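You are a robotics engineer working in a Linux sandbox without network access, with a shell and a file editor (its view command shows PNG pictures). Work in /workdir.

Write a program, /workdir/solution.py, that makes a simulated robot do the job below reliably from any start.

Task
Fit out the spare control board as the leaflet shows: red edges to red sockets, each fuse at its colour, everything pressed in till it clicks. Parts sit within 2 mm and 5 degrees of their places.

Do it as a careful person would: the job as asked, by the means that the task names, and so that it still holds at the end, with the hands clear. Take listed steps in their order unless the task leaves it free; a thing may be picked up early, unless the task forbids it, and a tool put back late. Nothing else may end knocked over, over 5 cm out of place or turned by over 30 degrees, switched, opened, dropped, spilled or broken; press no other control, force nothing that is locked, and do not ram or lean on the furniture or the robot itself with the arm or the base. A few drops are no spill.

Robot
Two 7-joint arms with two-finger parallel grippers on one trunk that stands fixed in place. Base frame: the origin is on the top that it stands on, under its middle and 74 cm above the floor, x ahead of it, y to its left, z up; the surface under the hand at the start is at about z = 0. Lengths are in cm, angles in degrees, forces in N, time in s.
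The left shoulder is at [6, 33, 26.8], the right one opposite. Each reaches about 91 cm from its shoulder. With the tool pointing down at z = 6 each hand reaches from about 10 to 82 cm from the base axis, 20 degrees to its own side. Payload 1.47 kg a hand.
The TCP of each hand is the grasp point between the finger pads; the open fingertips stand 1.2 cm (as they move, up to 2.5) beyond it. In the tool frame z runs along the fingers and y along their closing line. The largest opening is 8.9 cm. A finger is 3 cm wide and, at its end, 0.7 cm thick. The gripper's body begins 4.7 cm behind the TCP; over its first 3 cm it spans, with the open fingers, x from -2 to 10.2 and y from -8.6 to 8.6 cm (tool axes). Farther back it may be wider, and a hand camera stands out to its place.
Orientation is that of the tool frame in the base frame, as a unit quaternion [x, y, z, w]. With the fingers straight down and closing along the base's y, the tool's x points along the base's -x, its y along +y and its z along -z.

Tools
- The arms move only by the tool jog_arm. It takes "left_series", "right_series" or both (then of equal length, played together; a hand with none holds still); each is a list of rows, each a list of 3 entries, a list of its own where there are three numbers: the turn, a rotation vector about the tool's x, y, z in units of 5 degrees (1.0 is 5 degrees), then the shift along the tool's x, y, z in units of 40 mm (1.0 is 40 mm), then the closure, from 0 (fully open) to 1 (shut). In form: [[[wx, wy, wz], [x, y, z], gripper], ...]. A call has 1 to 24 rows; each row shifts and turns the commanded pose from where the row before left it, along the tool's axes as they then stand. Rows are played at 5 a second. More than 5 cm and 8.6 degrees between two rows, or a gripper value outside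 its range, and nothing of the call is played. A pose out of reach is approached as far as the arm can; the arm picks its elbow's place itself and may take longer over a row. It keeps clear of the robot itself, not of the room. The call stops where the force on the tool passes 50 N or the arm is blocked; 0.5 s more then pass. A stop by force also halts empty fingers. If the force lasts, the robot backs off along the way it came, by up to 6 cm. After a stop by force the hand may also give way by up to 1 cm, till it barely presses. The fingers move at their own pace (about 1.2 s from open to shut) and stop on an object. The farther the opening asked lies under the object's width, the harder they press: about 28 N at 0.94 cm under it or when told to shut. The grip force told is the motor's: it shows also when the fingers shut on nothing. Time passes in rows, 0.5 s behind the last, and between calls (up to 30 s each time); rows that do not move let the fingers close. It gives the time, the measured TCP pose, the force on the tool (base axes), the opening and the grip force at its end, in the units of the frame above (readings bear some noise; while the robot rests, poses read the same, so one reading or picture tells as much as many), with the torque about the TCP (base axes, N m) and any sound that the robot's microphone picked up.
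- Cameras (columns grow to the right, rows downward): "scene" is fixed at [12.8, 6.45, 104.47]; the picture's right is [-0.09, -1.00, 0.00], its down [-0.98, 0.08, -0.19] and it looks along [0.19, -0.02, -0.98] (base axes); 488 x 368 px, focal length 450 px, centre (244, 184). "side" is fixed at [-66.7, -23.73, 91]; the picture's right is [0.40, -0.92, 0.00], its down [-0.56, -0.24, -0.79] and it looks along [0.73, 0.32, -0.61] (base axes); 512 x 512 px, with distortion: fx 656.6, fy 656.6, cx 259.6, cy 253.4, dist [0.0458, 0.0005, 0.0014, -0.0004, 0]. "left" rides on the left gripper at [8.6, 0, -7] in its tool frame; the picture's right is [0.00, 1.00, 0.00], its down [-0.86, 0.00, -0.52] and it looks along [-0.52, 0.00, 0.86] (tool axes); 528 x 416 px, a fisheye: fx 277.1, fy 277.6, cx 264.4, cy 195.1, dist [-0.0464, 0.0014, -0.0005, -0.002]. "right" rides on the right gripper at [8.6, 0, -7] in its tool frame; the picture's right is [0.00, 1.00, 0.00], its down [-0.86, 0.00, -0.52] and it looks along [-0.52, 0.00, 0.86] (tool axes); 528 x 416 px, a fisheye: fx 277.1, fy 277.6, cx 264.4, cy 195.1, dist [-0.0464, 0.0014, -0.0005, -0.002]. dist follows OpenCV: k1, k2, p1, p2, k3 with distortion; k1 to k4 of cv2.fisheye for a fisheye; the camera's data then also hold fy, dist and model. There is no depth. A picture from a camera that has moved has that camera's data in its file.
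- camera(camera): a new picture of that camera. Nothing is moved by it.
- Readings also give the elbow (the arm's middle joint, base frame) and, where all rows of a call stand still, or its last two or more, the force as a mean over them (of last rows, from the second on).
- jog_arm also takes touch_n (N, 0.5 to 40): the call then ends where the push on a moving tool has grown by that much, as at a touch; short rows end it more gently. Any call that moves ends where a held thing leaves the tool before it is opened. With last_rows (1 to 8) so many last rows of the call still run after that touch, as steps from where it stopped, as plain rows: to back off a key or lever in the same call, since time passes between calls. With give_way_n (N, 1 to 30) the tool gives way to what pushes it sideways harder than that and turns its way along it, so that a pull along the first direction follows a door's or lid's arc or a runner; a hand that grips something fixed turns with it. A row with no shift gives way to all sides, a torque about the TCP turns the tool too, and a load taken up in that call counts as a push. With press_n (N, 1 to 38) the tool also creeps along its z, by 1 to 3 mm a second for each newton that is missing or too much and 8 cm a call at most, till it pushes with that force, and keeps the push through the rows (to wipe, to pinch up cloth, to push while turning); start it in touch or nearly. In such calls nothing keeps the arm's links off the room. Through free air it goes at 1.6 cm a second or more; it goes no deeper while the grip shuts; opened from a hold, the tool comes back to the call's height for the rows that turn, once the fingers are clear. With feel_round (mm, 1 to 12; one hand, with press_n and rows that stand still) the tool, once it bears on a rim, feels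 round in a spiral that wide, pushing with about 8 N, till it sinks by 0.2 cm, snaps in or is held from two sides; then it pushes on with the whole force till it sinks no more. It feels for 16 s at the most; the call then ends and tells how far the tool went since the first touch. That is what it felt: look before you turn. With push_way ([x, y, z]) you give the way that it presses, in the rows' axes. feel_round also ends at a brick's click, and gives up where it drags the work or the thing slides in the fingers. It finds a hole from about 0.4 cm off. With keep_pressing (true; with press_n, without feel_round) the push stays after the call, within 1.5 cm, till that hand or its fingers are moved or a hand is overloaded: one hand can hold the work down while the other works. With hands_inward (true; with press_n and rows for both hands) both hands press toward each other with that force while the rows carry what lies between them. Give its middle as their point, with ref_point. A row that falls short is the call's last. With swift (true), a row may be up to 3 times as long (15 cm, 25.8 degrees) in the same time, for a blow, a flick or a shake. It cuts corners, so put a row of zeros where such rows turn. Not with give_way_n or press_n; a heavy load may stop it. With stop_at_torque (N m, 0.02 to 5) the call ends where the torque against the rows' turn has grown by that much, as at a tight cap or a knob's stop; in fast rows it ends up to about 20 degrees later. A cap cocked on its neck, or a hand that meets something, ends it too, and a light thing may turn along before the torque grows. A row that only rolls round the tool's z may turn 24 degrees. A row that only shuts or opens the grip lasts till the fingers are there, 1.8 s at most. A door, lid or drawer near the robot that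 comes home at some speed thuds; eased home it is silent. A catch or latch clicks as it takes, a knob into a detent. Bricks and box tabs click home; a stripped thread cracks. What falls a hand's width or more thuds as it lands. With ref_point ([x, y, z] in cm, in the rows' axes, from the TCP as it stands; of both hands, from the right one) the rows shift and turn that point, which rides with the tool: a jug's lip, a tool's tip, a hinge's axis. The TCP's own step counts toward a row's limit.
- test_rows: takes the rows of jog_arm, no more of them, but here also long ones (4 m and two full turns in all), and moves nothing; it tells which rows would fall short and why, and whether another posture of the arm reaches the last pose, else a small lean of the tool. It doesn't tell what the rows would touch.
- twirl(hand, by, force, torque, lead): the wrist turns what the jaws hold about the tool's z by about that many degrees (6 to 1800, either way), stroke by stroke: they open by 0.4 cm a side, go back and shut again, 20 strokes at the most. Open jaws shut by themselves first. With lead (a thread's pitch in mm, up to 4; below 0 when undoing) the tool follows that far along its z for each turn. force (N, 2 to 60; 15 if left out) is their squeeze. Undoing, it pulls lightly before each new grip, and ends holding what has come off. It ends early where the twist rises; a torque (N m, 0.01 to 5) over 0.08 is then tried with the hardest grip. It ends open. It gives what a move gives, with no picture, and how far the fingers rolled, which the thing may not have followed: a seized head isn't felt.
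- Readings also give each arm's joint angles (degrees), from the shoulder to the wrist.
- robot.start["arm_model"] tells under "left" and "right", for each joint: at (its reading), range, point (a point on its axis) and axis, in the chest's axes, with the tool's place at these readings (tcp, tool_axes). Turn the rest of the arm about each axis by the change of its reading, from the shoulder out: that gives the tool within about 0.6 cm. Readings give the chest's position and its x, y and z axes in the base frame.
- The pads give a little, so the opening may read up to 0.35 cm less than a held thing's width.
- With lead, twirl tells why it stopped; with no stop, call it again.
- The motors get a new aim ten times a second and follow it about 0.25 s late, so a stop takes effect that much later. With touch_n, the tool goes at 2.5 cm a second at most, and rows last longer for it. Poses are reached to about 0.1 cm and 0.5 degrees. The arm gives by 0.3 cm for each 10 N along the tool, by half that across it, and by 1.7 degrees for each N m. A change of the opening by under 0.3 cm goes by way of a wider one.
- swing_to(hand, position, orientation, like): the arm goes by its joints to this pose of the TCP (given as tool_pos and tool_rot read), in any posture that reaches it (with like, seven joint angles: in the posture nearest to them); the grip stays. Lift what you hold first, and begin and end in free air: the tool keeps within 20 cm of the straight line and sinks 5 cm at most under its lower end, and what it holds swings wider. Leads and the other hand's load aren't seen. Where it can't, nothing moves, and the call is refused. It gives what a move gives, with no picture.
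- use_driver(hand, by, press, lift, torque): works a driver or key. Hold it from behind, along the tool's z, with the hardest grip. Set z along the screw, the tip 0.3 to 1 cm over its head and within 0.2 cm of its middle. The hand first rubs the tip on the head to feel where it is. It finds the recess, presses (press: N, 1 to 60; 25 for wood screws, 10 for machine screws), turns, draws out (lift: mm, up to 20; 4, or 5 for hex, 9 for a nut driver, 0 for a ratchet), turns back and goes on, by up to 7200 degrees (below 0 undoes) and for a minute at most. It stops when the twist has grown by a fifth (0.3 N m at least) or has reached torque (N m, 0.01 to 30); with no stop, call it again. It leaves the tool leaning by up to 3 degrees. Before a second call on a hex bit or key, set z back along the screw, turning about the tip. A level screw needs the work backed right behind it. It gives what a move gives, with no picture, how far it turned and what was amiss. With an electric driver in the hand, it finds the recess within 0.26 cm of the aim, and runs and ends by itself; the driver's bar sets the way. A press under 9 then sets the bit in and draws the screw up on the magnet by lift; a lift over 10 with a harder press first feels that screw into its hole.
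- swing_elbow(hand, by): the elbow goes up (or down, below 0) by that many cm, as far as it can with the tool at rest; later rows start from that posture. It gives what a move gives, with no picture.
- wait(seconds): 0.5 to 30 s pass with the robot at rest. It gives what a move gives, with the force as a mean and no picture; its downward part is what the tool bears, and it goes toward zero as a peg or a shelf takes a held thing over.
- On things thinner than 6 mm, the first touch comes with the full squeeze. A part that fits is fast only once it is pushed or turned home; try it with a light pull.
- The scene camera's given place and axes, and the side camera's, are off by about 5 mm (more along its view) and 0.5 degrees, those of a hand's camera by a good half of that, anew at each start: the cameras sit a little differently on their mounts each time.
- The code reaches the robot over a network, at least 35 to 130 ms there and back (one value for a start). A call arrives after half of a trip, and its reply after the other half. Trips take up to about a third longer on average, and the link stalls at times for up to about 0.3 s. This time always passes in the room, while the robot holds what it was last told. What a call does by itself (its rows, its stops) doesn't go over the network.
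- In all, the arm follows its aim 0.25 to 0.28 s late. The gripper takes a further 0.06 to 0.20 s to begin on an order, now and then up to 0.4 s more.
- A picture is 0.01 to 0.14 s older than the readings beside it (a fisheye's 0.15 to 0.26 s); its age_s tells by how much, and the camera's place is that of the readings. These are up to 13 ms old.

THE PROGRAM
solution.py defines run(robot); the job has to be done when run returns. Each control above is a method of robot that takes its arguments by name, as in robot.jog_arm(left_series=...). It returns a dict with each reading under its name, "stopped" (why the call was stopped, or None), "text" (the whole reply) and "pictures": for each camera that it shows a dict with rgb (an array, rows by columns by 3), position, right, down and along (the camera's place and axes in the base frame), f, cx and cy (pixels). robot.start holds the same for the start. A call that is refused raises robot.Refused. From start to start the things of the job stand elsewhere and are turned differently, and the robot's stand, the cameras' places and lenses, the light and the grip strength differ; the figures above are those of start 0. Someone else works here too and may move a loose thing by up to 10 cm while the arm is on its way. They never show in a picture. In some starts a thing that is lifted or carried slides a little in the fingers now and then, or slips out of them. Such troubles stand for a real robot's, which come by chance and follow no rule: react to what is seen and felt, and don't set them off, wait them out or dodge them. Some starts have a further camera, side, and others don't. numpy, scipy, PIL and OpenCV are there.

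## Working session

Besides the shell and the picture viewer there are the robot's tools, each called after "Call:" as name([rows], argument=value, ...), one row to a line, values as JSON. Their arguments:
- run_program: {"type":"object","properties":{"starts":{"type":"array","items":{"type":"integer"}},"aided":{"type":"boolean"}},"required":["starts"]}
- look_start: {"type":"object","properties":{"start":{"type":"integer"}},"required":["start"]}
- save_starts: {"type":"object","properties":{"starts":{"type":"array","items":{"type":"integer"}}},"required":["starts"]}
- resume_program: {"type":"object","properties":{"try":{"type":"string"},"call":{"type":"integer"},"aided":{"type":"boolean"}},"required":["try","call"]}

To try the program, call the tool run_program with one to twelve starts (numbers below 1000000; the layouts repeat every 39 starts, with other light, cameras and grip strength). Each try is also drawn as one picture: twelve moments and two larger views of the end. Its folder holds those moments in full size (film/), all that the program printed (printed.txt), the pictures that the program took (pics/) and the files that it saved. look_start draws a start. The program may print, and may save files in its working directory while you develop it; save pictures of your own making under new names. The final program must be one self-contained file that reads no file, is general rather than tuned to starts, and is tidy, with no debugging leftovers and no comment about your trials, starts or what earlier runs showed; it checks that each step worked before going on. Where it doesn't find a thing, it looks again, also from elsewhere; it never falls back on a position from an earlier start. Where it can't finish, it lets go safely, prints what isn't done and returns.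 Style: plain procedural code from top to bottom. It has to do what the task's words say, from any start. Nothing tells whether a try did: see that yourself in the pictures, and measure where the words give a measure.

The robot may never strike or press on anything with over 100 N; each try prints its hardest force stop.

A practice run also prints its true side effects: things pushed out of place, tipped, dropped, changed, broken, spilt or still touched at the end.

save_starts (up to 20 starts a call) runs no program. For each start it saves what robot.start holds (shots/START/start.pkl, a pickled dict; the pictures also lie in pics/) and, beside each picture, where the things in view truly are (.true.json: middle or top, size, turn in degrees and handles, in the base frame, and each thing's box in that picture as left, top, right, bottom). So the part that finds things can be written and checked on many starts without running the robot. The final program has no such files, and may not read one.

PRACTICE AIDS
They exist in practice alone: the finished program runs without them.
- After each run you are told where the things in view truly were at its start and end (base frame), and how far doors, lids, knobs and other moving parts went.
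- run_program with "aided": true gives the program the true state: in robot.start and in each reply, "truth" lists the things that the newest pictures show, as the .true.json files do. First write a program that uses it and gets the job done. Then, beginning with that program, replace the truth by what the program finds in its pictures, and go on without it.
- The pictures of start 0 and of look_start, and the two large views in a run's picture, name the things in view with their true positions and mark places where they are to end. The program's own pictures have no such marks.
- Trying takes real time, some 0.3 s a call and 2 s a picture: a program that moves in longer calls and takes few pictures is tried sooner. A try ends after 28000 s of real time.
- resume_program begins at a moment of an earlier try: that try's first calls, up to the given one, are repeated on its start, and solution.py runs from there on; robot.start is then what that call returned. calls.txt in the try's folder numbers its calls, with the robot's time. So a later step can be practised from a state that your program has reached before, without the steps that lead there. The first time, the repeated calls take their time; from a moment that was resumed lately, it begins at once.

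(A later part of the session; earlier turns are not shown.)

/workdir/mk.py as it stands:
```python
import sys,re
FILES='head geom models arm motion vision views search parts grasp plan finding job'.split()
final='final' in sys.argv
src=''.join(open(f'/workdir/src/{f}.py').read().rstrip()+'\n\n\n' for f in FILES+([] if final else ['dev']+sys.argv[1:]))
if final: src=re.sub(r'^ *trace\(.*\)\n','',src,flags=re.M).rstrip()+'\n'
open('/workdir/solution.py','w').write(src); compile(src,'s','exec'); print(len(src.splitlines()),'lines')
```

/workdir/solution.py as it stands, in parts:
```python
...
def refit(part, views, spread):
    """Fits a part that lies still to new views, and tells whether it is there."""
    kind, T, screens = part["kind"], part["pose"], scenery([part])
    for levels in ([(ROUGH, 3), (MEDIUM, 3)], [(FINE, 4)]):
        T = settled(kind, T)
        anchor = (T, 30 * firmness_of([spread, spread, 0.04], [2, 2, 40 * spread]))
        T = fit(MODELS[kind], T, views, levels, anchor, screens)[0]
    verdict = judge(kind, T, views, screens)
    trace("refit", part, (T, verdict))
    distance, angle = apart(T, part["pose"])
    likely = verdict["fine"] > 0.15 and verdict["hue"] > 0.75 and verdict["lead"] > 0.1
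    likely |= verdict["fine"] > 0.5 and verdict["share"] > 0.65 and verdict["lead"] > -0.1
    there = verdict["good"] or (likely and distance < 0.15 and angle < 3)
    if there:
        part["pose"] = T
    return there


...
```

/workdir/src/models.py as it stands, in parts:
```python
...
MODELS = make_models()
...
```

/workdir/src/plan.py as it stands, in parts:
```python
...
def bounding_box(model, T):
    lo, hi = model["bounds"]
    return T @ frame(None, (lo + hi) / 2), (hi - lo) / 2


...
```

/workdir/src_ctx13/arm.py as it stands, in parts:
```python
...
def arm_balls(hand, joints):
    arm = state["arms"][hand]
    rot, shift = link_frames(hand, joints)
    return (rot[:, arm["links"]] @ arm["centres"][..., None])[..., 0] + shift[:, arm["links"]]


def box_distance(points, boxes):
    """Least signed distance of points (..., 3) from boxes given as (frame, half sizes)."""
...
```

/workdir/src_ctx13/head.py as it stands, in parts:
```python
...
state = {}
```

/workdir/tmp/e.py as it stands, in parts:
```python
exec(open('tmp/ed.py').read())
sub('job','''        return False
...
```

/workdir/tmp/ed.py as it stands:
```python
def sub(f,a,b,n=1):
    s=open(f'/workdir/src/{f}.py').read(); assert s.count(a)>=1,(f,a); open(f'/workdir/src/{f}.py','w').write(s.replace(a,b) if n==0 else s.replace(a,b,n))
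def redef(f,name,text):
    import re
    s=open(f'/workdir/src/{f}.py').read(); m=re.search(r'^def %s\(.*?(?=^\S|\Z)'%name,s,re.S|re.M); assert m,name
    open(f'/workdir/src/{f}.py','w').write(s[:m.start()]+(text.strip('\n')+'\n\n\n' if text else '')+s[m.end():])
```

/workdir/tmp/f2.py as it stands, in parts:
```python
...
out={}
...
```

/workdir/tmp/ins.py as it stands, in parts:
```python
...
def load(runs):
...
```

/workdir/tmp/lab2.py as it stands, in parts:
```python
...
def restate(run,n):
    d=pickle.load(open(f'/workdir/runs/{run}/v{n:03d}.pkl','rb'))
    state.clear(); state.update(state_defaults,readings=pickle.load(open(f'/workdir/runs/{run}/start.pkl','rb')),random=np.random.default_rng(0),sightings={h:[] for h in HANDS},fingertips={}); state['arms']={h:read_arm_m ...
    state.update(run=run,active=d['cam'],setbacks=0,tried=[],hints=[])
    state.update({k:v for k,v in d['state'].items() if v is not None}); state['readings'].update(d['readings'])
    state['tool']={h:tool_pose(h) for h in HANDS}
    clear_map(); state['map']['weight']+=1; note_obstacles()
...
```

Call:
run_program(starts=[0,3,7,12,16,21,30,1001], aided=true)

```text
start 0: the program ran to its end; ended at 191 s after 98 calls; force stops 0; side effects: none; picture: runs/037_start0/film.png
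truly, at the start (base frame, cm): axis driver middle [43.5, 8.3, 1.1], turned -58.0 degrees; axis driver middle [45.8, 23.6, 1.7], turned 96.0 degrees; axis driver middle [39.4, 32.9, 1.1], turned -125.0 degrees; axis driver middle [22.0, 18.4, 1.1], turned 117.0 degrees; extruder driver middle [56.2, 22.2, 1.1], turned -82.0 degrees; blade fuse middle [23.9, -17.9, 0.3], turned -15.0 degrees; blade fuse middle [20.1, -19.7, 0.3], turned -130.0 degrees; blade fuse middle [21.9, -5.1, 0.7], turned 121.0 degrees; host module middle [37.6, -0.4, 1.0], turned 65.0 degrees; radio module middle [19.8, 25.8, 0.7], turned 1.0 degrees; terminal block middle [29.8, -5.8, 1.1], turned -139.0 degrees; fan bridge middle [30.7, 37.0, 2.0], turned -116.0 degrees; driver holder middle [51.3, 30.1, 0.7], turned -135.0 degrees; leaflet middle [56.1, -5.2, 13.3], turned -135.0 degrees; module holder middle [20.0, 0.9, 0.7], turned -142.0 degrees
truly, at the end (base frame, cm): axis driver middle [43.5, 8.3, 1.1], turned -58.0 degrees; axis driver middle [45.8, 23.6, 1.7], turned 96.0 degrees; axis driver middle [39.4, 32.9, 1.1], turned -125.0 degrees; axis driver middle [22.0, 18.4, 1.1], turned 117.0 degrees; extruder driver middle [56.2, 22.2, 1.1], turned -82.0 degrees; blade fuse middle [23.9, -17.9, 0.3], turned -15.0 degrees; blade fuse middle [20.1, -19.7, 0.3], turned -130.0 degrees; blade fuse middle [21.9, -5.1, 0.7], turned 121.0 degrees; host module middle [37.6, -0.4, 1.0], turned 65.0 degrees; radio module middle [19.8, 25.8, 0.7], turned 1.0 degrees; terminal block middle [29.8, -5.8, 1.1], turned -139.0 degrees; fan bridge middle [37.2, 16.0, 3.7], turned -135.0 degrees; leaflet middle [56.1, -5.2, 13.3], turned -135.0 degrees; module holder middle [20.0, 0.9, 0.7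], turned -142.0 degrees

start 3: the program ran to its end; ended at 261 s after 131 calls; force stops 0; side effects: none; picture: runs/037_start3/film.png
truly, at the start (base frame, cm): axis driver middle [25.8, 38.5, 0.7], turned -2.0 degrees; axis driver middle [21.9, 25.9, 1.1], turned 170.0 degrees; axis driver middle [31.9, 51.4, 1.1], turned -57.0 degrees; axis driver middle [17.0, 18.2, 1.1], turned 156.0 degrees; extruder driver middle [37.5, 38.4, 1.7], turned -112.0 degrees; blade fuse middle [49.8, -16.7, 0.3], turned -157.0 degrees; blade fuse middle [27.1, -10.7, 0.5], turned -95.0 degrees; blade fuse middle [29.1, -6.0, 1.2], turned -161.0 degrees; host module middle [44.3, 0.2, 1.0], turned -69.0 degrees; radio module middle [42.0, 9.5, 0.7], turned -124.0 degrees; terminal block middle [22.3, -3.7, 1.1], turned -58.0 degrees; fan bridge middle [43.9, 32.6, 2.0], turned -93.0 degrees; leaflet middle [61.2, 17.3, 13.3], turned -90.0 degrees; module holder middle [33.0, -5.4, 0.7], turned -90.0 degrees; driver holder middle [33.3, 38.8, 0.7], turned -90.0 degrees
truly, at the end (base frame, cm): axis driver middle [25.8, 38.5, 0.7], turned -2.0 degrees; axis driver middle [21.9, 25.9, 1.1], turned 170.0 degrees; axis driver middle [31.9, 51.4, 1.1], turned -57.0 degrees; axis driver middle [17.0, 18.2, 1.1], turned 156.0 degrees; extruder driver middle [37.5, 38.4, 1.7], turned -112.0 degrees; blade fuse middle [49.8, -16.7, 0.3], turned -157.0 degrees; blade fuse middle [25.1, -13.2, 0.3], turned -125.0 degrees; blade fuse middle [28.6, -9.1, 1.2], turned -167.0 degrees; host module middle [44.3, 0.2, 1.0], turned -69.0 degrees; radio module middle [42.0, 9.5, 0.7], turned -124.0 degrees; terminal block middle [22.3, -3.7, 1.1], turned -58.0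 degrees; fan bridge middle [35.0, 17.6, 3.7], turned -90.0 degrees; guide wheel middle [33.5, -50.0, 0.5], turned -90.0 degrees; round spacer middle [39.5, -62.0, 0.5], turned -90.0 degrees; guide wheel middle [33.5, -62.0, 0.5], turned -90.0 degrees; slotted rail middle [46.0, -67.0, 1.0], turned -90.0 degrees

start 7: the program ran to its end; ended at 196 s after 100 calls; force stops 0; side effects: none; picture: runs/037_start7/film.png
truly, at the start (base frame, cm): axis driver middle [19.4, 17.2, 1.1], turned -78.0 degrees; axis driver middle [29.9, 33.9, 1.7], turned -40.0 degrees; axis driver middle [26.9, 54.5, 1.1], turned 126.0 degrees; axis driver middle [23.3, 42.6, 1.7], turned -45.0 degrees; extruder driver middle [18.8, 42.8, 1.1], turned -53.0 degrees; blade fuse middle [45.7, -7.3, 0.3], turned 49.0 degrees; blade fuse middle [27.1, -12.1, 0.3], turned 26.0 degrees; blade fuse middle [36.7, 7.9, 0.5], turned 129.0 degrees; host module middle [13.8, -4.5, 1.0], turned 45.0 degrees; radio module middle [25.4, 3.1, 1.3], turned -78.0 degrees; terminal block middle [14.9, 3.3, 1.1], turned 15.0 degrees; fan bridge middle [40.0, 37.9, 2.0], turned 108.0 degrees; module holder middle [30.5, 0.2, 0.7], turned -88.0 degrees; leaflet middle [56.8, 23.8, 13.3], turned -90.0 degrees; driver holder middle [28.4, 42.3, 0.7], turned -88.0 degrees
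truly, at the end (base frame, cm): axis driver middle [19.4, 17.2, 1.1], turned -78.0 degrees; axis driver middle [29.9, 33.9, 1.7], turned -40.0 degrees; axis driver middle [26.9, 54.5, 1.1], turned 126.0 degrees; axis driver middle [23.3, 42.6, 1.7], turned -45.0 degrees; extruder driver middle [18.8, 42.8, 1.1], turned -53.0 degrees; blade fuse middle [45.7, -7.3, 0.3], turned 49.0 degrees; blade fuse middle [27.1, -12.1, 0.3], turned 26.0 degrees; blade fuse middle [36.7, 7.9, 0.5], turned 129.0 degrees; host module middle [13.8, -4.5, 1.0], turned 45.0 degrees; radio module middle [25.4, 3.1, 1.3], turned -78.0 degrees; terminal block middle [14.9, 3.3, 1.1], turned 15.0 degrees; fan bridge middle [30.0, 22.6, 3.7], turned 90.0 degrees; guide wheel middle [28.5, -45.0, 0.5], turned -90.0 degrees; round spacer middle [34.5, -57.0, 0.5], turned -90.0 degrees; slotted rail middle [41.0, -62.0, 1.0], turned -90.0 degrees; guide wheel middle [28.5, -57.0, 0.5], turned -90.0 degrees

start 12: the program ran to its end; ended at 239 s after 119 calls; force stops 0; side effects: none; picture: runs/037_start12/film.png
truly, at the start (base frame, cm): axis driver middle [4.3, 47.7, 1.1], turned -133.0 degrees; axis driver middle [15.3, 11.4, 1.7], turned 134.0 degrees; axis driver middle [28.7, 33.5, 1.1], turned 89.0 degrees; axis driver middle [27.7, 45.9, 1.1], turned -46.0 degrees; extruder driver middle [11.9, 39.7, 0.7], turned 29.0 degrees; blade fuse middle [8.9, 4.7, 0.3], turned 148.0 degrees; blade fuse middle [7.4, -11.7, 0.3], turned -36.0 degrees; blade fuse middle [24.5, -5.8, 1.2], turned -110.0 degrees; host module middle [28.5, 7.3, 1.0], turned 65.0 degrees; radio module middle [25.2, 18.5, 1.0], turned 83.0 degrees; terminal block middle [-0.7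, 17.4, 1.1], turned 2.0 degrees; fan bridge middle [32.4, 21.2, 2.0], turned -112.0 degrees; leaflet middle [48.4, 21.0, 13.3], turned -90.0 degrees; module holder middle [20.0, -0.5, 0.7], turned -90.0 degrees; driver holder middle [20.0, 42.5, 0.7], turned -90.0 degrees
truly, at the end (base frame, cm): axis driver middle [4.3, 47.7, 1.1], turned -133.0 degrees; axis driver middle [15.3, 11.4, 1.7], turned 134.0 degrees; axis driver middle [28.7, 33.5, 1.1], turned 89.0 degrees; axis driver middle [27.7, 45.9, 1.1], turned -46.0 degrees; extruder driver middle [11.9, 39.7, 0.7], turned 29.0 degrees; blade fuse middle [8.9, 4.7, 0.3], turned 148.0 degrees; blade fuse middle [7.4, -11.7, 0.3], turned -36.0 degrees; blade fuse middle [24.5, -5.8, 1.2], turned -110.0 degrees; host module middle [28.5, 7.3, 1.0], turned 65.0 degrees; radio module middle [25.2, 18.5, 1.0], turned 83.0 degrees; terminal block middle [-0.7, 17.4, 1.1], turned 2.0 degrees; fan bridge middle [20.0, 22.6, 3.7], turned 90.0 degrees; leaflet middle [48.4, 21.0, 13.3], turned -90.0 degrees; driver holder middle [20.0, 42.5, 0.7], turned -90.0 degrees; guide wheel middle [18.5, -45.0, 0.5], turned -90.0 degrees; leaflet middle [45.8, -69.0, 13.3], turned -90.0 degrees

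start 16: the program ran to its end; ended at 192 s after 99 calls; force stops 0; side effects: none; picture: runs/037_start16/film.png
truly, at the start (base frame, cm): axis driver middle [45.3, 26.7, 1.1], turned 51.0 degrees; axis driver middle [15.4, 20.3, 1.1], turned 175.0 degrees; axis driver middle [45.5, 6.0, 1.1], turned -41.0 degrees; axis driver middle [19.4, 30.8, 1.1], turned -66.0 degrees; extruder driver middle [21.4, 36.0, 1.1], turned 173.0 degrees; blade fuse middle [33.1, -5.1, 0.9], turned -155.0 degrees; blade fuse middle [25.8, -6.0, 0.3], turned 154.0 degrees; blade fuse middle [39.9, -9.3, 0.9], turned 3.0 degrees; host module middle [24.8, 23.8, 1.3], turned 69.0 degrees; radio module middle [19.9, 3.8, 0.7], turned 111.0 degrees; terminal block middle [24.3, 1.2, 1.1], turned -178.0 degrees; fan bridge middle [46.9, -5.4, 2.0], turned -95.0 degrees; module holder middle [35.3, -9.7, 0.7], turned -94.0 degrees; leaflet middle [63.2, 13.8, 13.3], turned -90.0 degrees; driver holder middle [35.0, 37.5, 0.7], turned -90.0 degrees
truly, at the end (base frame, cm): axis driver middle [45.3, 26.7, 1.1], turned 51.0 degrees; axis driver middle [15.4, 20.3, 1.1], turned 175.0 degrees; axis driver middle [45.5, 6.0, 1.1], turned -41.0 degrees; axis driver middle [19.4, 30.8, 1.1], turned -66.0 degrees; extruder driver middle [21.4, 36.0, 1.1], turned 173.0 degrees; blade fuse middle [33.1, -5.1, 0.9], turned -155.0 degrees; blade fuse middle [25.8, -6.0, 0.3], turned 154.0 degrees; blade fuse middle [39.9, -9.3, 0.9], turned 3.0 degrees; host module middle [24.8, 23.8, 1.3], turned 69.0 degrees; radio module middle [19.9, 3.8, 0.7], turned 111.0 degrees; terminal block middle [24.3, 1.2, 1.1], turned -178.0 degrees; fan bridge middle [35.0, 17.6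, 3.7], turned -90.0 degrees; guide wheel middle [33.5, -50.0, 0.5], turned -90.0 degrees; round spacer middle [39.5, -62.0, 0.5], turned -90.0 degrees; guide wheel middle [33.5, -62.0, 0.5], turned -90.0 degrees; slotted rail middle [46.0, -67.0, 1.0], turned -90.0 degrees

start 21: the program crashed; ended at 484 s after 248 calls; force stops 0; side effects: none; picture: runs/037_start21/film.png
truly, at the start (base frame, cm): axis driver middle [44.6, 13.8, 1.1], turned -99.0 degrees; axis driver middle [42.4, 26.6, 0.7], turned 139.0 degrees; axis driver middle [25.0, 9.4, 0.7], turned 11.0 degrees; axis driver middle [64.7, 32.0, 1.1], turned 114.0 degrees; extruder driver middle [36.4, 0.6, 1.1], turned 25.0 degrees; blade fuse middle [31.9, -10.7, 0.3], turned 32.0 degrees; blade fuse middle [28.6, -13.7, 0.3], turned 88.0 degrees; blade fuse middle [27.8, -0.1, 0.5], turned 50.0 degrees; host module middle [10.5, -4.1, 1.3], turned 137.0 degrees; radio module middle [12.7, -17.0, 0.7], turned -50.0 degrees; terminal block middle [19.6, 12.4, 1.1], turned -34.0 degrees; fan bridge middle [23.9, 23.8, 2.0], turned -13.0 degrees; leaflet middle [58.9, 1.3, 13.3], turned -140.0 degrees; module holder middle [19.9, 0.6, 0.7], turned -135.0 degrees; driver holder middle [53.4, 26.5, 0.7], turned -133.0 degrees
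truly, at the end (base frame, cm): axis driver middle [44.6, 13.8, 1.1], turned -99.0 degrees; axis driver middle [42.4, 26.6, 0.7], turned 139.0 degrees; axis driver middle [25.0, 9.4, 0.7], turned 11.0 degrees; axis driver middle [64.7, 32.0, 1.1], turned 114.0 degrees; extruder driver middle [36.4, 0.6, 1.1], turned 25.0 degrees; blade fuse middle [31.9, -10.7, 0.3], turned 32.0 degrees; blade fuse middle [28.6, -13.7, 0.3], turned 88.0 degrees; blade fuse middle [27.8, -0.1, 0.5], turned 50.0 degrees; host module middle [10.5, -4.1, 1.3], turned 137.0 degrees; radio module middle [12.7, -17.0, 0.7], turned -50.0 degrees; terminal block middle [19.6, 12.4, 1.1], turned -34.0 degrees; fan bridge middle [38.4, 72.7, 2.0], turned 6.0 degrees; leaflet middle [60.1, 0.7, 13.3], turned -137.0 degrees; module holder middle [19.9, 0.6, 0.7], turned -135.0 degrees
Traceback (most recent call last):
  File "solution.py", line 2836, in run
    try: _run(Wrapped())
         ~~~~^^^^^^^^^^^
  File "solution.py", line 2869, in _run
    log('RESULT',fit_part(*STEPS[-1]),state['readings']['clock'])
                 ~~~~~~~~^^^^^^^^^^^^
  File "solution.py", line 2700, in fit_part
    part = find_part(kind)
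  File "solution.py", line 2278, in find_part
    glance(at)
    ~~~~~~^^^^
  File "solution.py", line 2077, in glance
    update_map(list(filter(None, [view_of(at * [1, 1, 0], 30, "above")])))
                                  ~~~~~~~^^^^^^^^^^^^^^^^^^^^^^^^^^^^^
  File "solution.py", line 1996, in view_of
    return look(hand)
  File "solution.py", line 1016, in look
    trace("picture", picture, view)
    ~~~~~^^^^^^^^^^^^^^^^^^^^^^^^^^
  File "solution.py", line 2861, in trace
    if name=='picture' and state['readings']['clock']>480: raise RuntimeError('dev time cap')
                                                           ^^^^^^^^^^^^^^^^^^^^^^^^^^^^^^^^^^
RuntimeError: dev time cap

start 30: the program ran to its end; ended at 302 s after 152 calls; force stops 0; side effects: none; picture: runs/037_start30/film.png
truly, at the start (base frame, cm): axis driver middle [20.5, 29.2, 1.0], turned -18.0 degrees; axis driver middle [22.1, 19.3, 1.1], turned -50.0 degrees; axis driver middle [47.6, 42.0, 1.1], turned 140.0 degrees; axis driver middle [35.5, 33.2, 1.1], turned -7.0 degrees; extruder driver middle [40.8, 28.2, 1.1], turned -54.0 degrees; blade fuse middle [44.2, -8.3, 0.3], turned -84.0 degrees; blade fuse middle [19.6, -14.5, 0.3], turned -75.0 degrees; blade fuse middle [25.0, -6.0, 0.3], turned -13.0 degrees; host module middle [14.3, 19.3, 1.0], turned -64.0 degrees; radio module middle [44.4, 14.3, 0.7], turned -88.0 degrees; terminal block middle [45.8, -1.4, 1.1], turned 0.0 degrees; fan bridge middle [45.4, 8.5, 2.0], turned 2.0 degrees; leaflet middle [63.4, 16.0, 13.3], turned -90.0 degrees; module holder middle [35.0, -5.5, 0.7], turned -90.0 degrees; driver holder middle [25.3, 41.0, 0.7], turned -92.0 degrees
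truly, at the end (base frame, cm): axis driver middle [20.5, 29.2, 1.0], turned -18.0 degrees; axis driver middle [22.1, 19.3, 1.1], turned -50.0 degrees; axis driver middle [47.6, 42.0, 1.1], turned 140.0 degrees; axis driver middle [35.5, 33.2, 1.1], turned -7.0 degrees; extruder driver middle [40.8, 28.2, 1.1], turned -54.0 degrees; blade fuse middle [44.2, -8.3, 0.3], turned -84.0 degrees; blade fuse middle [19.6, -14.5, 0.3], turned -75.0 degrees; blade fuse middle [25.0, -6.0, 0.3], turned -13.0 degrees; host module middle [14.3, 19.3, 1.0], turned -64.0 degrees; radio module middle [44.4, 14.3, 0.7], turned -88.0 degrees; terminal block middle [45.8, -1.4, 1.1], turned 0.0 degrees; fan bridge middle [35.0, 17.6, 3.7], turned 90.0 degrees; guide wheel middle [33.5, -50.0, 0.5], turned -90.0 degrees; round spacer middle [39.5, -62.0, 0.5], turned -90.0 degrees; guide wheel middle [33.5, -62.0, 0.5], turned -90.0 degrees; slotted rail middle [46.0, -67.0, 1.0], turned -90.0 degrees

start 1001: the program ran to its end; ended at 165 s after 79 calls; force stops 0; side effects: none; picture: runs/037_start1001/film.png
truly, at the start (base frame, cm): axis driver middle [21.3, 28.9, 1.1], turned -57.0 degrees; axis driver middle [37.1, 44.6, 1.1], turned 148.0 degrees; axis driver middle [31.9, 26.4, 0.7], turned -172.0 degrees; axis driver middle [30.4, 35.9, 1.1], turned -161.0 degrees; extruder driver middle [58.9, 42.3, 1.1], turned -164.0 degrees; blade fuse middle [17.2, 20.9, 0.3], turned -19.0 degrees; blade fuse middle [7.7, 11.7, 0.3], turned -92.0 degrees; blade fuse middle [14.3, 9.5, 0.3], turned -116.0 degrees; host module middle [30.6, -6.0, 1.0], turned -117.0 degrees; radio module middle [17.3, -1.3, 1.5], turned -176.0 degrees; terminal block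 middle [48.0, 16.7, 1.1], turned -165.0 degrees; fan bridge middle [43.8, 6.0, 2.0], turned -133.0 degrees; leaflet middle [58.6, -0.1, 13.3], turned -131.0 degrees; module holder middle [20.9, -0.4, 0.7], turned -135.0 degrees; driver holder middle [51.3, 30.1, 0.7], turned -135.0 degrees
truly, at the end (base frame, cm): axis driver middle [21.3, 28.9, 1.1], turned -57.0 degrees; axis driver middle [37.1, 44.6, 1.1], turned 148.0 degrees; axis driver middle [31.9, 26.4, 0.7], turned -172.0 degrees; axis driver middle [30.4, 35.9, 1.1], turned -161.0 degrees; extruder driver middle [58.9, 42.3, 1.1], turned -164.0 degrees; blade fuse middle [17.2, 20.9, 0.3], turned -19.0 degrees; blade fuse middle [7.7, 11.7, 0.3], turned -92.0 degrees; blade fuse middle [14.3, 9.5, 0.3], turned -116.0 degrees; host module middle [30.6, -6.0, 1.0], turned -117.0 degrees; radio module middle [17.3, -1.3, 1.5], turned -176.0 degrees; terminal block middle [48.0, 16.7, 1.1], turned -165.0 degrees; fan bridge middle [37.2, 16.0, 3.7], turned 45.0 degrees; leaflet middle [58.6, -0.1, 13.3], turned -131.0 degrees; module holder middle [20.9, -0.4, 0.7], turned -135.0 degrees
```

```bash
cd /workdir && for s in 0 3 7 12 16 30 1001; do echo "== $s"; sed -n '/^CASE/,$p' runs/037_start$s/log.txt | grep "^CASE\|^PLAN\|^LAID\|^RESULT\|MISHAP\|MOVED\|TRAVEL\|thud\|left the\|bad$\|bad was\|SHOVE" | cut -c1-200 | sed 's/fan bridge //' | head -14; done
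```

```text
== 0
CASE back
PLAN [-11.89 -16.92   1.98] up [-0.    0.01  1.  ] [err 0,-6,6 tilt 1/0] down left cost 2.83 grip 1,1 bite 1.30 tip [1.4  0.   1.76] lean -35 -> 55 to [-17.52 -24.99   5.86]
  refit [-11.98 -16.58   1.91] up [ 0.   -0.01  1.  ]  moved [ 0.33 -0.18 -0.08 -0.23 -0.76  2.38] sh -2.81 fi -1.06 hue 0.92 lead 0.00 g -2601 bad
LAID 136.0
PLAN [ -6.68 -17.91   1.99] up [ 0. -0.  1.] [err 4,-11,6 tilt 0/0] FIT left cost 1.42 grip 1,1 bite 1.30 tip [-0.42  0.    1.82] lean -25 -> -25 to [-1.5   2.5   1.58]
RESULT True 185.8
== 3
CASE back
PLAN [-16.43  11.47   1.99] up [-0.01  0.    1.  ] [err 10,-1,-4 tilt 1/0] down left cost 3.72 grip 1,1 bite 1.30 tip [0.07 0.   1.85] lean -34 -> 55 to [-34.82  18.44   5.96]
LAID 159.2
PLAN [-37.73  10.8    2.  ] up [-0.   -0.01 -1.  ] [err 9,7,-3 tilt 180/180] HAND left cost 3.87 grip 1,1 bite 0.80 tip [-4.21  0.    3.49] lean 5 | right cost 0.66 grip 1,1 bite 1.30 tip [
MOVED module holder ([33.0, -5.4, 0.7], -90.0) ([32.3, -8.9, 0.7], -96.0)
  held change [ 0.07  0.   -0.07  0.02 -0.04  0.05] slid 0.00 sh 0.40 fi 0.11 hue 0.93 lead 0.00 g 2491 bad was [err 14,0,3 tilt 87/88] now [err 7,-5,-3 tilt 87/88]
RESULT True 256.6
== 7
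CASE side
PLAN [-16.77  12.44   2.02] up [-0.    0.01  1.  ] [err 0,-3,-1 tilt 0/0] down left cost 5.80 grip 1,0 bite 0.33 tip [-5.65  2.93  0.88] lean -29 -> 60 to [-38.94  14.97   2.12]
  refit [-16.87  12.5    2.  ] up [0.   0.01 1.  ] [err 30,44,-32 tilt 1/28] moved [ 0.    0.11  0.01 -0.13  0.53 -2.07] sh -0.01 fi -0.28 hue 0.92 lead 0.00 g -13 bad
LAID 140.2
PLAN [-17.18  12.04   2.33] up [-0.    0.48  0.88] [err -1,-3,0 tilt 29/28] FIT left cost 2.45 grip 1,1 bite 1.08 tip [-0.38  0.    2.18] lean -38 -> -25 to [-1.5   2.5   1.58]
RESULT True 188.9
== 12
CASE side
PLAN [-0.15 14.94  2.01] up [0. 0. 1.] [err -2,8,1 tilt 0/0] down right cost 7.13 grip 1,0 bite 0.34 tip [-5.65 -2.99  0.79] lean -25 -> 65 to [43.1 17.2  2.1]
  refit [-0.02 14.99  1.98] up [ 0.01 -0.01  1.  ] [err -19,53,-32 tilt 1/30] moved [-0.04 -0.11  0.01 -0.14  0.4   1.22] sh 0.30 fi -0.36 hue 0.91 lead 0.00 g 553 bad
LAID 148.3
  identify at [ 0.4 14.2  0.7] [13.1  0.   0.1  0.   4.3  0.   0.3  0.   0. ] axis driver [ 1.75 13.83  3.86] up [ 0.33 -0.53 -0.78]  sh 0.47 fi 0.22 hue 0.11 lead 0.15 g 171 bad
  identify at [ 0.4 14.2  0.7] [13.1  0.   0.1  0.   4.3  0.   0.3  0.   0. ] extruder driver [ 1.82 13.89  3.85] up [ 0.57 -0.19 -0.8 ]  sh 0.52 fi 0.26 hue 0.09 lead 0.16 g 191 bad
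PLAN [ 0.29 14.66  2.29] up [-0.   -0.48  0.88] [err 2,10,-1 tilt 28/28] FIT right cost 2.62 grip 1,1 bite 1.13 tip [-0.19  0.    1.98] lean -32 -> -15 to [-1.5   2.5   1.58]
RESULT True 234.1
== 16
CASE side
PLAN [21.47 14.42  2.06] up [-0.01 -0.01  1.  ] [err -1,-1,0 tilt 1/0] down right cost 4.65 grip 1,0 bite 0.33 tip [-5.65 -2.88  0.96] lean -33 -> 56 to [ 34.29 -15.17   2.14]
  refit [21.66 14.63  2.05] up [-0.   -0.01  1.  ] [err -31,50,-31 tilt 1/28] moved [ 0.04 -0.13  0.07  0.02  0.58  1.04] sh -0.11 fi -0.33 hue 0.92 lead 0.00 g -151 bad
LAID 134.9
PLAN [21.95 14.23  2.44] up [0.01 0.48 0.88] [err -3,10,9 tilt 29/28] FIT right cost 1.94 grip 1,1 bite 1.30 tip [0.01 0.   1.68] lean -29 -> 0 to [-1.5   2.5   1.58]
RESULT True 186.7
== 30
CASE back
PLAN [ 7.47 12.94  2.07] up [-0.01 -0.    1.  ] [err -12,2,4 tilt 0/0] down left cost 4.10 grip 1,1 bite 1.30 tip [-1.34  0.    1.71] lean 35 -> -55 to [-39.49   9.97   5.91]
LAID 174.8
PLAN [-42.48   4.27   2.01] up [-0.  0. -1.] [err -11,4,4 tilt 180/180] HAND left cost 3.75 grip 1,1 bite 0.87 tip [4.56 0.   3.58] lean 2 | right cost 0.65 grip 1,1 bite 1.30 tip [0.11 0. 
  refit [-42.45   4.26   1.97] up [ 0.   -0.01 -1.  ] [err -7,3,0 tilt 180/180] moved [ 0.01 -0.03  0.    0.22  0.12  0.05] sh 0.16 fi -0.03 hue 0.93 lead 0.00 g 670 bad
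PLAN [-42.49   4.27   1.99] up [-0. -0. -1.] [err -11,3,2 tilt 180/180] HAND left cost 3.86 grip 1,1 bite 0.88 tip [-4.25  0.    3.59] lean -2 | right cost 0.66 grip 1,1 bite 1.30 tip [-0.1
RESULT True 296.2
== 1001
CASE back
PLAN [ 0.9  14.25  2.01] up [0.01 0.   1.  ] [err -4,5,-1 tilt 0/0] None
LAID 102.2
PLAN [ 0.9  14.25  2.01] up [0.01 0.   1.  ] [err -4,5,-1 tilt 0/0] FIT left cost 1.07 grip 1,1 bite 1.24 tip [0.08 0.   1.75] lean 5 -> 5 to [-1.5   2.5   1.58]
RESULT True 159.3
```

```bash
cd /workdir && sed -n '/^CASE/,$p' runs/037_start21/log.txt | grep -v "  pic \|^ *swi.*dq [0-9]*   real\|^ *jog.*\]    real" | sed 's/fan bridge //' | cut -c1-215 | head -90
```

```text
CASE back
PLAN [  2.3  -12.46   2.05] up [ 0.   -0.03  1.  ] [err 3,4,4 tilt 2/2] down left cost 3.33 grip 1,1 bite 1.30 tip [0.54 0.   1.86] lean -35 -> 55 to [-18.71 -11.89   5.94]
  refit [  2.27 -12.47   2.02] up [ 0.   -0.03  1.  ] [err 1,3,2 tilt 2/2] moved [ 0.01  0.02 -0.02 -0.1   0.06 -0.07] sh 0.92 fi 0.83 hue 0.92 lead 0.00 g 5375 GOOD
  refit [  2.28 -12.49   2.06] up [-0.   -0.03  1.  ] [err 2,1,6 tilt 2/2] moved [-0.02  0.01  0.04 -0.    0.06 -0.11] sh 0.82 fi 0.61 hue 0.94 lead 0.00 g 2263 GOOD
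  at grasp tool off [ 0.02 -0.05 -0.05  0.33  0.26  0.33]
  held change [-0.01  0.01  0.04  0.19  0.17  0.09] slid 0.00 sh 0.81 fi 0.58 hue 0.94 lead 0.00 g 2032 GOOD was [err -3,0,2 tilt 90/90] now [err -1,1,-2 tilt 90/90]
     jog l t 156.8 [-21.16 -14.77   7.83] lean 55 gap 4.23 F [-0.2, 0.4, 0.5]  STOP stopped in row 6 (left hand): touch  real 304
LAID 160.5
  identify at [-30.8  -23.8    0.69] [5.4 0.  3.8 0.  5.4 0.  0.  0.  1. ] extruder driver [-26.11 -23.72  -0.18] up [-0.71 -0.71 -0.03]  sh -3.21 fi -6.57 hue 0.63 lead -0.06 g -7 bad
  identify at [-30.8  -23.8    0.69] [5.4 0.  3.8 0.  5.4 0.  0.  0.  1. ] [-29.45 -32.39   5.21] up [-0.02  1.   -0.05]  sh 0.29 fi 0.15 hue 0.93 lead 0.00 g 170 bad
  identify at [-18.  -23.8   0.7] [6.  0.  0.2 0.  6.  0.  0.  0.  0. ] [-23.6  -29.82   8.  ] up [ 0.39  0.64 -0.66]  sh 0.59 fi 0.38 hue 0.58 lead 0.00 g 602 GOOD
  refit [-23.6  -29.81   8.  ] up [ 0.4   0.63 -0.67]  moved [ 0.   -0.    0.   -0.28 -0.31 -0.16] sh 0.60 fi 0.38 hue 0.59 lead 0.00 g 614 GOOD
  refit [-23.6  -30.     7.97] up [ 0.39  0.63 -0.68]  moved [-0.11 -0.04 -0.01  0.71 -0.7  -6.38] sh -2.90 fi -2.61 hue 0.86 lead 0.00 g -568 bad
  identify at [-12.4  -1.8   0.7] [4.6 2.2 0.  0.  0.5 0.6 0.1 0.  0. ] axis driver [-12.71  -1.24   0.75] up [ 0.98  0.01 -0.18] [err 0,3,5 tilt 101/100] sh 0.91 fi 0.75 hue 0.91 lead 0.74 g 568 GOOD
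  refit axis driver [-12.7   -1.24   0.74] up [ 0.98  0.   -0.18] [err 0,2,5 tilt 100/100] moved [-0.    0.   -0.01 -0.08  0.49  0.08] sh 0.91 fi 0.75 hue 0.91 lead 0.74 g 565 GOOD
  identify at [-4.   -4.2   2.26] [6.3 0.  0.4 0.  6.1 0.  0.  0.  0.1] [-2.08  0.62  4.73] up [ 0.05 -0.89 -0.44]  sh 0.18 fi 0.01 hue 0.93 lead 0.00 g 239 bad
  identify at [ -8.  -15.4   0.7] [5.7 0.  0.9 0.  5.7 0.  0.  0.  0. ] [ -6.74 -17.2    4.84] up [-0.23  0.91 -0.34]  sh -0.57 fi -0.76 hue 0.94 lead 0.00 g -230 bad
  TRAVEL left stopped  [-45. -29. -13. 157.  -2.  78.  11.] [11.37  3.19  4.08] [-46. -29. -12. 158.  -1.  78.  10.] [10.84  3.02  4.08]
  TRAVEL left stopped  [-91. -34.  14. 160.  14.  80.   7.] [11.48  3.51  4.08] [-94. -35.  16. 161.  15.  81.   6.] [10.84  4.34  4.08]
  identify at [-1.2   0.2   2.26] [5.5 0.  0.6 0.  5.  0.  0.1 0.  0.2] [-0.92  2.17  5.9 ] up [-0.51  0.86 -0.03]  sh -0.03 fi -0.05 hue 0.90 lead 0.00 g -47 bad
  identify at [ 8.   -4.2   2.27] [6.4 0.  0.  0.  6.1 0.  0.  0.  0. ] [ 2.81 -0.56  6.  ] up [ 0.14 -0.65 -0.75]  sh -0.10 fi -0.24 hue 0.83 lead 0.00 g -149 bad
  identify at [-2.   -1.8   2.26] [6.7 0.  0.2 0.  6.4 0.  0.  0.  0.1] [0.36 0.39 4.68] up [-0.35 -0.82 -0.45]  sh -0.33 fi -0.55 hue 0.93 lead 0.00 g -368 bad
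  identify at [12.4  -1.8   0.71] [5.1 1.1 0.6 0.  1.5 0.8 0.7 0.  0.4] axis driver [11.81 -1.54  0.77] up [-0.98 -0.01 -0.18] [err 5,8,7 tilt 101/100] sh 0.93 fi 0.82 hue 0.87 lead 0.63 g 365 GOOD
  identify at [12.4  -1.8   0.71] [5.1 1.1 0.6 0.  1.5 0.8 0.7 0.  0.4] extruder driver [11.81 -1.54  0.77] up [-0.98 -0.01 -0.18] [err 5,8,7 tilt 101/100] sh 0.88 fi 0.80 hue 0.13 lead 0.63 g 344 bad
  identify at [12.4  -1.8   0.71] [5.1 1.1 0.6 0.  1.5 0.8 0.7 0.  0.4] radio module [11.89 -1.7   0.82] up [ 0.34 -0.37 -0.86]  sh 0.40 fi 0.14 hue 0.30 lead 0.10 g 161 bad
  identify at [12.4  -1.8   0.71] [5.1 1.1 0.6 0.  1.5 0.8 0.7 0.  0.4] [ 3.16 -0.95  5.68] up [ 0.18 -0.64 -0.74]  sh -0.30 fi -0.27 hue 0.75 lead 0.00 g -348 bad
  refit axis driver [11.81 -1.54  0.77] up [-0.98 -0.   -0.18] [err 5,8,6 tilt 101/100] moved [-0.    0.   -0.   -0.37 -0.11  0.25] sh 0.93 fi 0.83 hue 0.87 lead 0.62 g 378 GOOD
  identify at [13.2  -7.4   0.71] [6.6 0.  1.2 4.4 0.  0.  0.  0.  1.7] terminal block [13.43 -7.5   1.12] up [-0. -0.  1.] [err 2,8,1 tilt 0/0] sh 0.94 fi 0.73 hue 0.95 lead 0.00 g 550 GOOD
  refit terminal block [13.42 -7.49  1.13] up [-0. -0.  1.] [err 2,8,2 tilt 0/0] moved [ 0.01 -0.    0.01  0.02 -0.13  0.08] sh 0.94 fi 0.72 hue 0.95 lead 0.00 g 550 GOOD
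  identify at [ 5.2 -9.4  0.7] [5.2 0.  0.2 0.  5.2 0.  0.  0.  0. ] [ 4.96 -2.86  3.61] up [ 0.1  -0.63 -0.77]  sh -0.27 fi -0.50 hue 0.07 lead 0.00 g -551 bad
  identify at [ 15.2  -15.     0.71] [6.2 0.  0.  0.  6.2 0.  0.  0.  0. ] [  8.43 -18.03   4.6 ] up [ 0.06 -1.   -0.06]  sh 0.20 fi -0.01 hue 0.93 lead 0.00 g 167 bad
  identify at [ 11.6  -19.4    0.71] [5.3 0.  0.3 0.  5.3 0.  0.  0.  0. ] [ 13.88 -20.6    6.4 ] up [ 0.11 -0.73 -0.67]  sh 0.37 fi -0.01 hue 0.94 lead 0.00 g 943 bad
  TRAVEL left refused  [ 80. -48.  16. 168.  21.  86.  13.] [11.19  2.63  1.55] [156. -56.  45. 166.  17.  83. -51.] [10.84  4.1   1.81]
  TRAVEL left refused  [ 80. -48.  16. 168.  21.  86.  13.] [11.19  2.63  1.55] [168. -49.  33. 167.   8.  80. -41.] [10.84  4.1   2.44]
holder score 0.62 [0.53, 0.62, 0.52, 0.52] [-20.14   6.55  -0.01] {'left': array([-0.01, -0.11,  0.18,  0.06,  0.56, -0.  ]), 'right': array([ 0.13,  0.13,  0.16, -0.49,  0.18, -0.16])}
holder score 0.45 [-0.1, -0.1, -0.1, -0.07] [21.63  0.36  0.  ] {'left': array([-0.01, -0.11,  0.18,  0.06,  0.56, -0.  ]), 'right': array([ 0.13,  0.13,  0.16, -0.49,  0.18, -0.16])}
MOVED leaflet ([58.9, 1.3, 13.3], -140.0) ([59.0, 1.2, 13.3], -139.0)
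MOVED leaflet ([59.0, 1.2, 13.3], -139.0) ([59.5, 0.6, 13.3], -138.0)
     swi l t 325.6 [-30.42 -41.33  27.33] lean 0 gap 0.01 F [-0.7, 0.2, -0.5] dq 3 STOP stopped (left hand): the held thing left the tool HEARD thud real 712
  TRAVEL left stopped  [-57. -15.  -3. 125.  -0.  70. -89.] [20.79  8.8   4.1 ] [-60. -15.   0. 125.   0.  70. -90.] [20.79  8.91  4.1 ]
     jog l t 326.3 [-30.41 -41.31  27.29] lean 0 gap 0.01 F [0.3, 0.7, 0.1]  STOP stopped in row 1 (left hand): the held thing left the tool  real 713
MOVED leaflet ([59.5, 0.6, 13.3], -138.0) ([60.1, 0.7, 13.3], -137.0)
  identify at [-44.8  -35.     0.69] [15.8  0.   0.2  0.   8.6  0.   0.7  0.   0. ] [-42.73 -36.37   2.01] up [ 0. -0. -1.] [err 5,6,2 tilt 180/180] sh 0.89 fi 0.71 hue 0.93 lead 0.00 g 4262 GOOD
  refit [-42.72 -36.37   2.  ] up [ 0. -0. -1.] [err 5,7,1 tilt 180/180] moved [-0.   -0.   -0.01  0.04 -0.01  0.  ] sh 0.89 fi 0.71 hue 0.93 lead 0.00 g 4266 GOOD
PLAN [-42.72 -36.37   2.  ] up [ 0. -0. -1.] [err 5,7,1 tilt 180/180] HAND left cost 4.62 grip 1,1 bite 0.76 tip [-4.17  0.    3.41] lean 9 | right cost 1.16 grip 1,1 bite 1.29 tip [-0.11  0.    1.71] lean 5 meet [ 
  refit [-42.72 -36.37   1.99] up [-0.  0. -1.] [err 6,7,0 tilt 180/180] moved [ 0.    0.01 -0.01 -0.41  0.09 -0.13] sh 0.58 fi 0.17 hue 0.93 lead 0.00 g 2256 GOOD
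  refit [-42.75 -36.4    2.02] up [ 0.    0.01 -1.  ] [err 3,4,3 tilt 180/180] moved [-0.    0.04  0.03 -0.04 -0.14 -0.04] sh 0.38 fi 0.16 hue 0.94 lead 0.00 g 2008 bad
  identify at [-43.6  -35.     0.69] [14.9  0.   0.8  0.   9.6  0.   0.3  0.   0. ] [-42.76 -36.39   1.99] up [-0.    0.01 -1.  ] [err 2,5,0 tilt 180/180] sh 0.87 fi 0.61 hue 0.93 lead 0.00 g 4921 GOOD
  refit [-42.76 -36.39   1.99] up [-0.    0.01 -1.  ] [err 2,5,0 tilt 180/180] moved [-0.    0.   -0.01 -0.07 -0.02  0.  ] sh 0.87 fi 0.61 hue 0.93 lead 0.00 g 4930 GOOD
PLAN [-42.76 -36.39   1.99] up [-0.    0.01 -1.  ] [err 2,5,0 tilt 180/180] HAND left cost 4.64 grip 1,1 bite 0.79 tip [4.27 0.   3.46] lean 5 | right cost 0.65 grip 1,1 bite 1.30 tip [-0.1   0.    1.67] lean 5 meet
  refit [-42.76 -36.38   2.01] up [ 0. -0. -1.] [err 2,6,2 tilt 180/180] moved [ 0.01  0.01  0.02 -0.61  0.16 -0.06] sh 0.58 fi 0.19 hue 0.93 lead 0.00 g 2357 GOOD
  refit [-42.75 -36.37   2.03] up [-0. -0. -1.] [err 3,7,4 tilt 180/180] moved [-0.01 -0.01  0.02  0.08 -0.25  0.02] sh 0.43 fi 0.17 hue 0.93 lead 0.00 g 2452 bad
  identify at [-44.8  -35.     0.69] [15.5  0.   0.3  0.   8.8  0.   0.6  0.   0. ] [-42.73 -36.4    1.97] up [-0. -0. -1.] [err 5,4,-2 tilt 180/180] sh 0.87 fi 0.64 hue 0.93 lead 0.00 g 3964 GOOD
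  refit [-42.73 -36.4    1.97] up [-0. -0. -1.] [err 5,4,-2 tilt 180/180] moved [ 0.   -0.   -0.    0.02  0.01 -0.  ] sh 0.87 fi 0.64 hue 0.93 lead 0.00 g 3964 GOOD
PLAN [-42.73 -36.4    1.97] up [-0. -0. -1.] [err 5,4,-2 tilt 180/180] HAND left cost 4.15 grip 1,1 bite 0.79 tip [4.26 0.   3.47] lean 4 | right cost 0.81 grip 1,1 bite 1.23 tip [-0.55  0.    1.34] lean 15 meet [-1
  refit [-42.73 -36.4    1.99] up [-0.   -0.01 -1.  ] [err 5,3,1 tilt 180/180] moved [-0.01  0.01  0.03 -0.14 -0.14 -0.04] sh 0.57 fi 0.19 hue 0.93 lead 0.00 g 2388 GOOD
  refit [-42.74 -36.4    2.01] up [-0. -0. -1.] [err 4,4,2 tilt 180/180] moved [0.01 0.   0.01 0.13 0.   0.02] sh 0.44 fi 0.19 hue 0.93 lead 0.00 g 2477 bad
Traceback (most recent call last):
  File "solution.py", line 2836, in run
    try: _run(Wrapped())
         ~~~~^^^^^^^^^^^
  File "solution.py", line 2869, in _run
    log('RESULT',fit_part(*STEPS[-1]),state['readings']['clock'])
                 ~~~~~~~~^^^^^^^^^^^^
  File "solution.py", line 2700, in fit_part
    part = find_part(kind)
  File "solution.py", line 2278, in find_part
    glance(at)
    ~~~~~~^^^^
  File "solution.py", line 2077, in glance
    update_map(list(filter(None, [view_of(at * [1, 1, 0], 30, "above")])))
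                                  ~~~~~~~^^^^^^^^^^^^^^^^^^^^^^^^^^^^^
  File "solution.py", line 1996, in view_of
    return look(hand)
  File "solution.py", line 1016, in look
    trace("picture", picture, view)
    ~~~~~^^^^^^^^^^^^^^^^^^^^^^^^^^
  File "solution.py", line 2861, in trace
    if name=='picture' and state['readings']['clock']>480: raise RuntimeError('dev time cap')
                                                           ^^^^^^^^^^^^^^^^^^^^^^^^^^^^^^^^^^
RuntimeError: dev time cap
```

```bash
cd /workdir && python - <<'E'
exec(open('tmp/ed.py').read())
sub('finding','''    there = verdict["good"] or''','''    likely |= kind == "fan bridge" and verdict["share"] > 0.1 and verdict["fine"] > -0.1
    there = verdict["good"] or''')
E
python mk.py final; python tmp/lint.py 2>&1 | tail -8; diff tmp/solution_034.py solution.py | grep '^>' | cut -c1-135 | head -70; awk 'length>120' solution.py | wc -l; grep -c "trace\|open(\|pickle" solution.py
sed -n '/^LAID/,/^RESULT/p' runs/037_start3/log.txt | sed -n '/^PLAN/,/held change/p' | grep -v "refit" | cut -c1-330 | sed 's/ real.*//' | head -34
```

```text
2728 lines
unused top run
UNDEFINED jog rest
UNDEFINED jog step
UNDEFINED creep rest
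UNDEFINED creep step
UNDEFINED creep touch_n
keys once ['_series', 'rest', 'red hole', 'push_way', 'press_n']
>     vents = [block("black", x, 0, 3.7 * np.cos(angle), 3.7 * np.sin(angle), 2.725, 2.73)
>              for x in (-2.6, 2.6) for angle in np.radians([17, 36, 54, 73])]
>     models["fan bridge"] = make_model(fan + vents, fan)
>          "fan bridge": [(11.88, 4.18, 2.73, 2.98, "y", ""), (9.18, 3.98, 2.73, 3.98, "", "z")]}
> # For passing a part from hand to hand: the first hand stays short of this level along this way, the second beyond it.
> WAISTS = {**{kind: [(UP, 1.42)] for kind in DRIVERS}, **{kind: [(UP, 1.2)] for kind in FUSES.values()},
>           "terminal block": [(UP, 1.55)], "host module": [(UP, 1.42)], "radio module": [],
>           "fan bridge": [(np.array([side, 0, 0]), -2.3) for side in (-1, 1)]}
>     """How well a part in this pose explains the views; lead tells how much redder its red edge is than the other.
> 
>     The fans' blades are not drawn, so their bridge need not match in fine detail.
>     """
>     alike |= kind == "fan bridge" and verdict["share"] > 0.45 and verdict["hue"] > 0.75
> def find_grasps(kind, places, limit=(UP, 20), pressing=False):
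>     limit gives a way on the part, and the level along it that the fingers have to stay short of.
>     model, grasps, random, (way, level) = MODELS[kind], [], state["random"], limit
>         centres = np.vstack([model["centres"][wider], (level + 20) * way])
>         halves = np.vstack([model["halves"][wider], np.full(3, 20)])
>         if not len(angles) or (way[axis] and level < 20):
> def plan_meeting(kind, give, take):
>     poses[:, :3, 3] = apply(state["board"], spots + max(0, 1.5 * radius_of(kind) - 5.5) * UP)
> def grasp_pairs(part, place, way, level):
>     """Grasps for picking the part up and for fitting it that leave each other room at this waist, with their cost."""
>     kind, others, takers, pairs = part["kind"], scenery([part]), [], []
>     givers = with_hands(find_grasps(kind, [start], (way, level)), [part["pose"]])
>         grasps = find_grasps(kind, [place_among(kind, seat, others)], (-way, 0.13 - level), True)
>     for give in givers:
>         for take in [take for take in takers if take["hand"] != give["hand"]]:
>             room = min(hands_apart(give["tool"], drawn_back(take["tool"], distance)) for distance in (0, 4))
>             if room > 1.5:
>                 pairs.append((give["cost"] + take["cost"] + max(0, 3 - room), give, take))
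>     return pairs
> 
> 
> def plan_handing(part, place):
>     """The best way to pick the part up with one hand and fit it with the other, or None."""
>     pairs, moves = [pair for waist in WAISTS[part["kind"]] for pair in grasp_pairs(part, place, *waist)], []
>     for cost, give, take in sorted(pairs, key=lambda pair: pair[0])[:3]:
>         more, meeting, postures = plan_meeting(part["kind"], give, take)
>         moves.append(dict(give, cost=cost + 0.4 * more, taker=take, meeting=meeting, meeting_postures=postures))
>     ways += [(with_hands(find_grasps(kind, [rest], waist)[:1], []), 4) for waist in WAISTS[kind][:1]]
>     flat, on_end = [(0, 1, 0), (0, -1, 0)], [] if kind == "fan bridge" else [(1, 0, 0), (-1, 0, 0)]
>     likely |= kind == "fan bridge" and verdict["share"] > 0.1 and verdict["fine"] > -0.1
>     if taken and give["axis"] == 2:
>         jog(first, drawn_back(tool, 7), touch_n=10)
0
0
PLAN fan bridge [-37.73  10.8    2.  ] up [-0.   -0.01 -1.  ] [err 9,7,-3 tilt 180/180] HAND left cost 3.87 grip 1,1 bite 0.80 tip [-4.21  0.    3.49] lean 5 | right cost 0.66 grip 1,1 bite 1.30 tip [-0.12  0.    1.55] lean 5 meet [22.  5. 11.] -90 90
     swi l t 179.0 [-36.21  14.92   8.38] lean 5 gap 0.0 F [-0.3, 0.7, 0.4] dq 2  
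     jog l t 180.6 [-36.2   14.92   8.4 ] lean 5 gap 5.03 F [0.9, -0.3, -0.5]   
     jog l t 182.0 [-36.24  14.98   6.84] lean 5 gap 5.03 F [-0.2, 0.0, 0.1]   
  pic 25 left
     jog l t 185.0 [-36.23  14.95   3.81] lean 5 gap 5.03 F [0.2, 0.5, 0.0]   
  pic 26 left
     jog l t 187.4 [-36.25  14.86   2.91] lean 5 gap 5.03 F [-0.3, -0.6, -0.1]   
  at grasp tool off [-0.01 -0.05  0.03 -0.12 -0.18 -0.29]
     jog l t 189.1 [-36.26  14.87   2.93] lean 5 gap 4.2 F [-0.6, 0.8, 0.0]   
     jog l t 191.7 [-36.25  14.81   7.95] lean 5 gap 4.2 F [-0.3, -0.8, -0.8]   
     swi l t 193.8 [ 5.61  9.52 18.84] lean 53 gap 4.2 F [-0.8, 0.1, -0.9] dq 21  
     swi l t 195.1 [14.76  8.66 11.09] lean 71 gap 4.2 F [-0.8, -0.4, -0.7] dq 1  
     swi l t 196.3 [22.91  7.94 14.37] lean 90 gap 4.2 F [0.7, 0.3, -1.1] dq 1  
MOVED module holder ([33.0, -5.4, 0.7], -90.0) ([32.3, -8.9, 0.7], -96.0)
  pic 27 left
  held change [ 0.07  0.   -0.07  0.02 -0.04  0.05] slid 0.00 sh 0.40 fi 0.11 hue 0.93 lead 0.00 g 2491 bad was [err 14,0,3 tilt 87/88] now [err 7,-5,-3 tilt 87/88]
```

```bash
cd /workdir && cat > tmp/f5.py <<'E'
exec(open('/workdir/tmp/lab2.py').read())
run='037_start3'; restate(run,25)
H=[h for h in state['holders'] if h['kind']=='module holder'][0]; print('holder known at',H['pose'][:3,3].round(1))
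box=[bounding_box(MODELS[H['kind']],H['pose'])]
f=open(f'/workdir/runs/{run}/swings.pkl','rb'); out=[]
while True:
    try: r=pickle.load(f)
    except EOFError: break
    if 'q1' in r:
        q=np.linspace(r['q0'],r['q1'],12); c=arm_balls(r['hand'],q); g=(box_distance(c,box)-state['arms'][r['hand']]['radii']).min()
        out.append((round(g,1),r['hand'],r['t0']))
print(sorted(out)[:6])
E
timeout 60 python tmp/f5.py; grep -n "MOVED" runs/037_start3/log.txt | cut -c1-120
```

```text
holder known at [33.2 -5.5 -0. ]
[(np.float64(3.2), 'left', 195.1), (np.float64(4.8), 'left', 221.8), (np.float64(6.7), 'right', 229.2), (np.float64(7.4), 'right', 230.8), (np.float64(8.1), 'left', 193.8), (np.float64(10.5), 'right', 58.7)]
123:MOVED module holder ([33.0, -5.4, 0.7], -90.0) ([32.3, -8.9, 0.7], -96.0)
```

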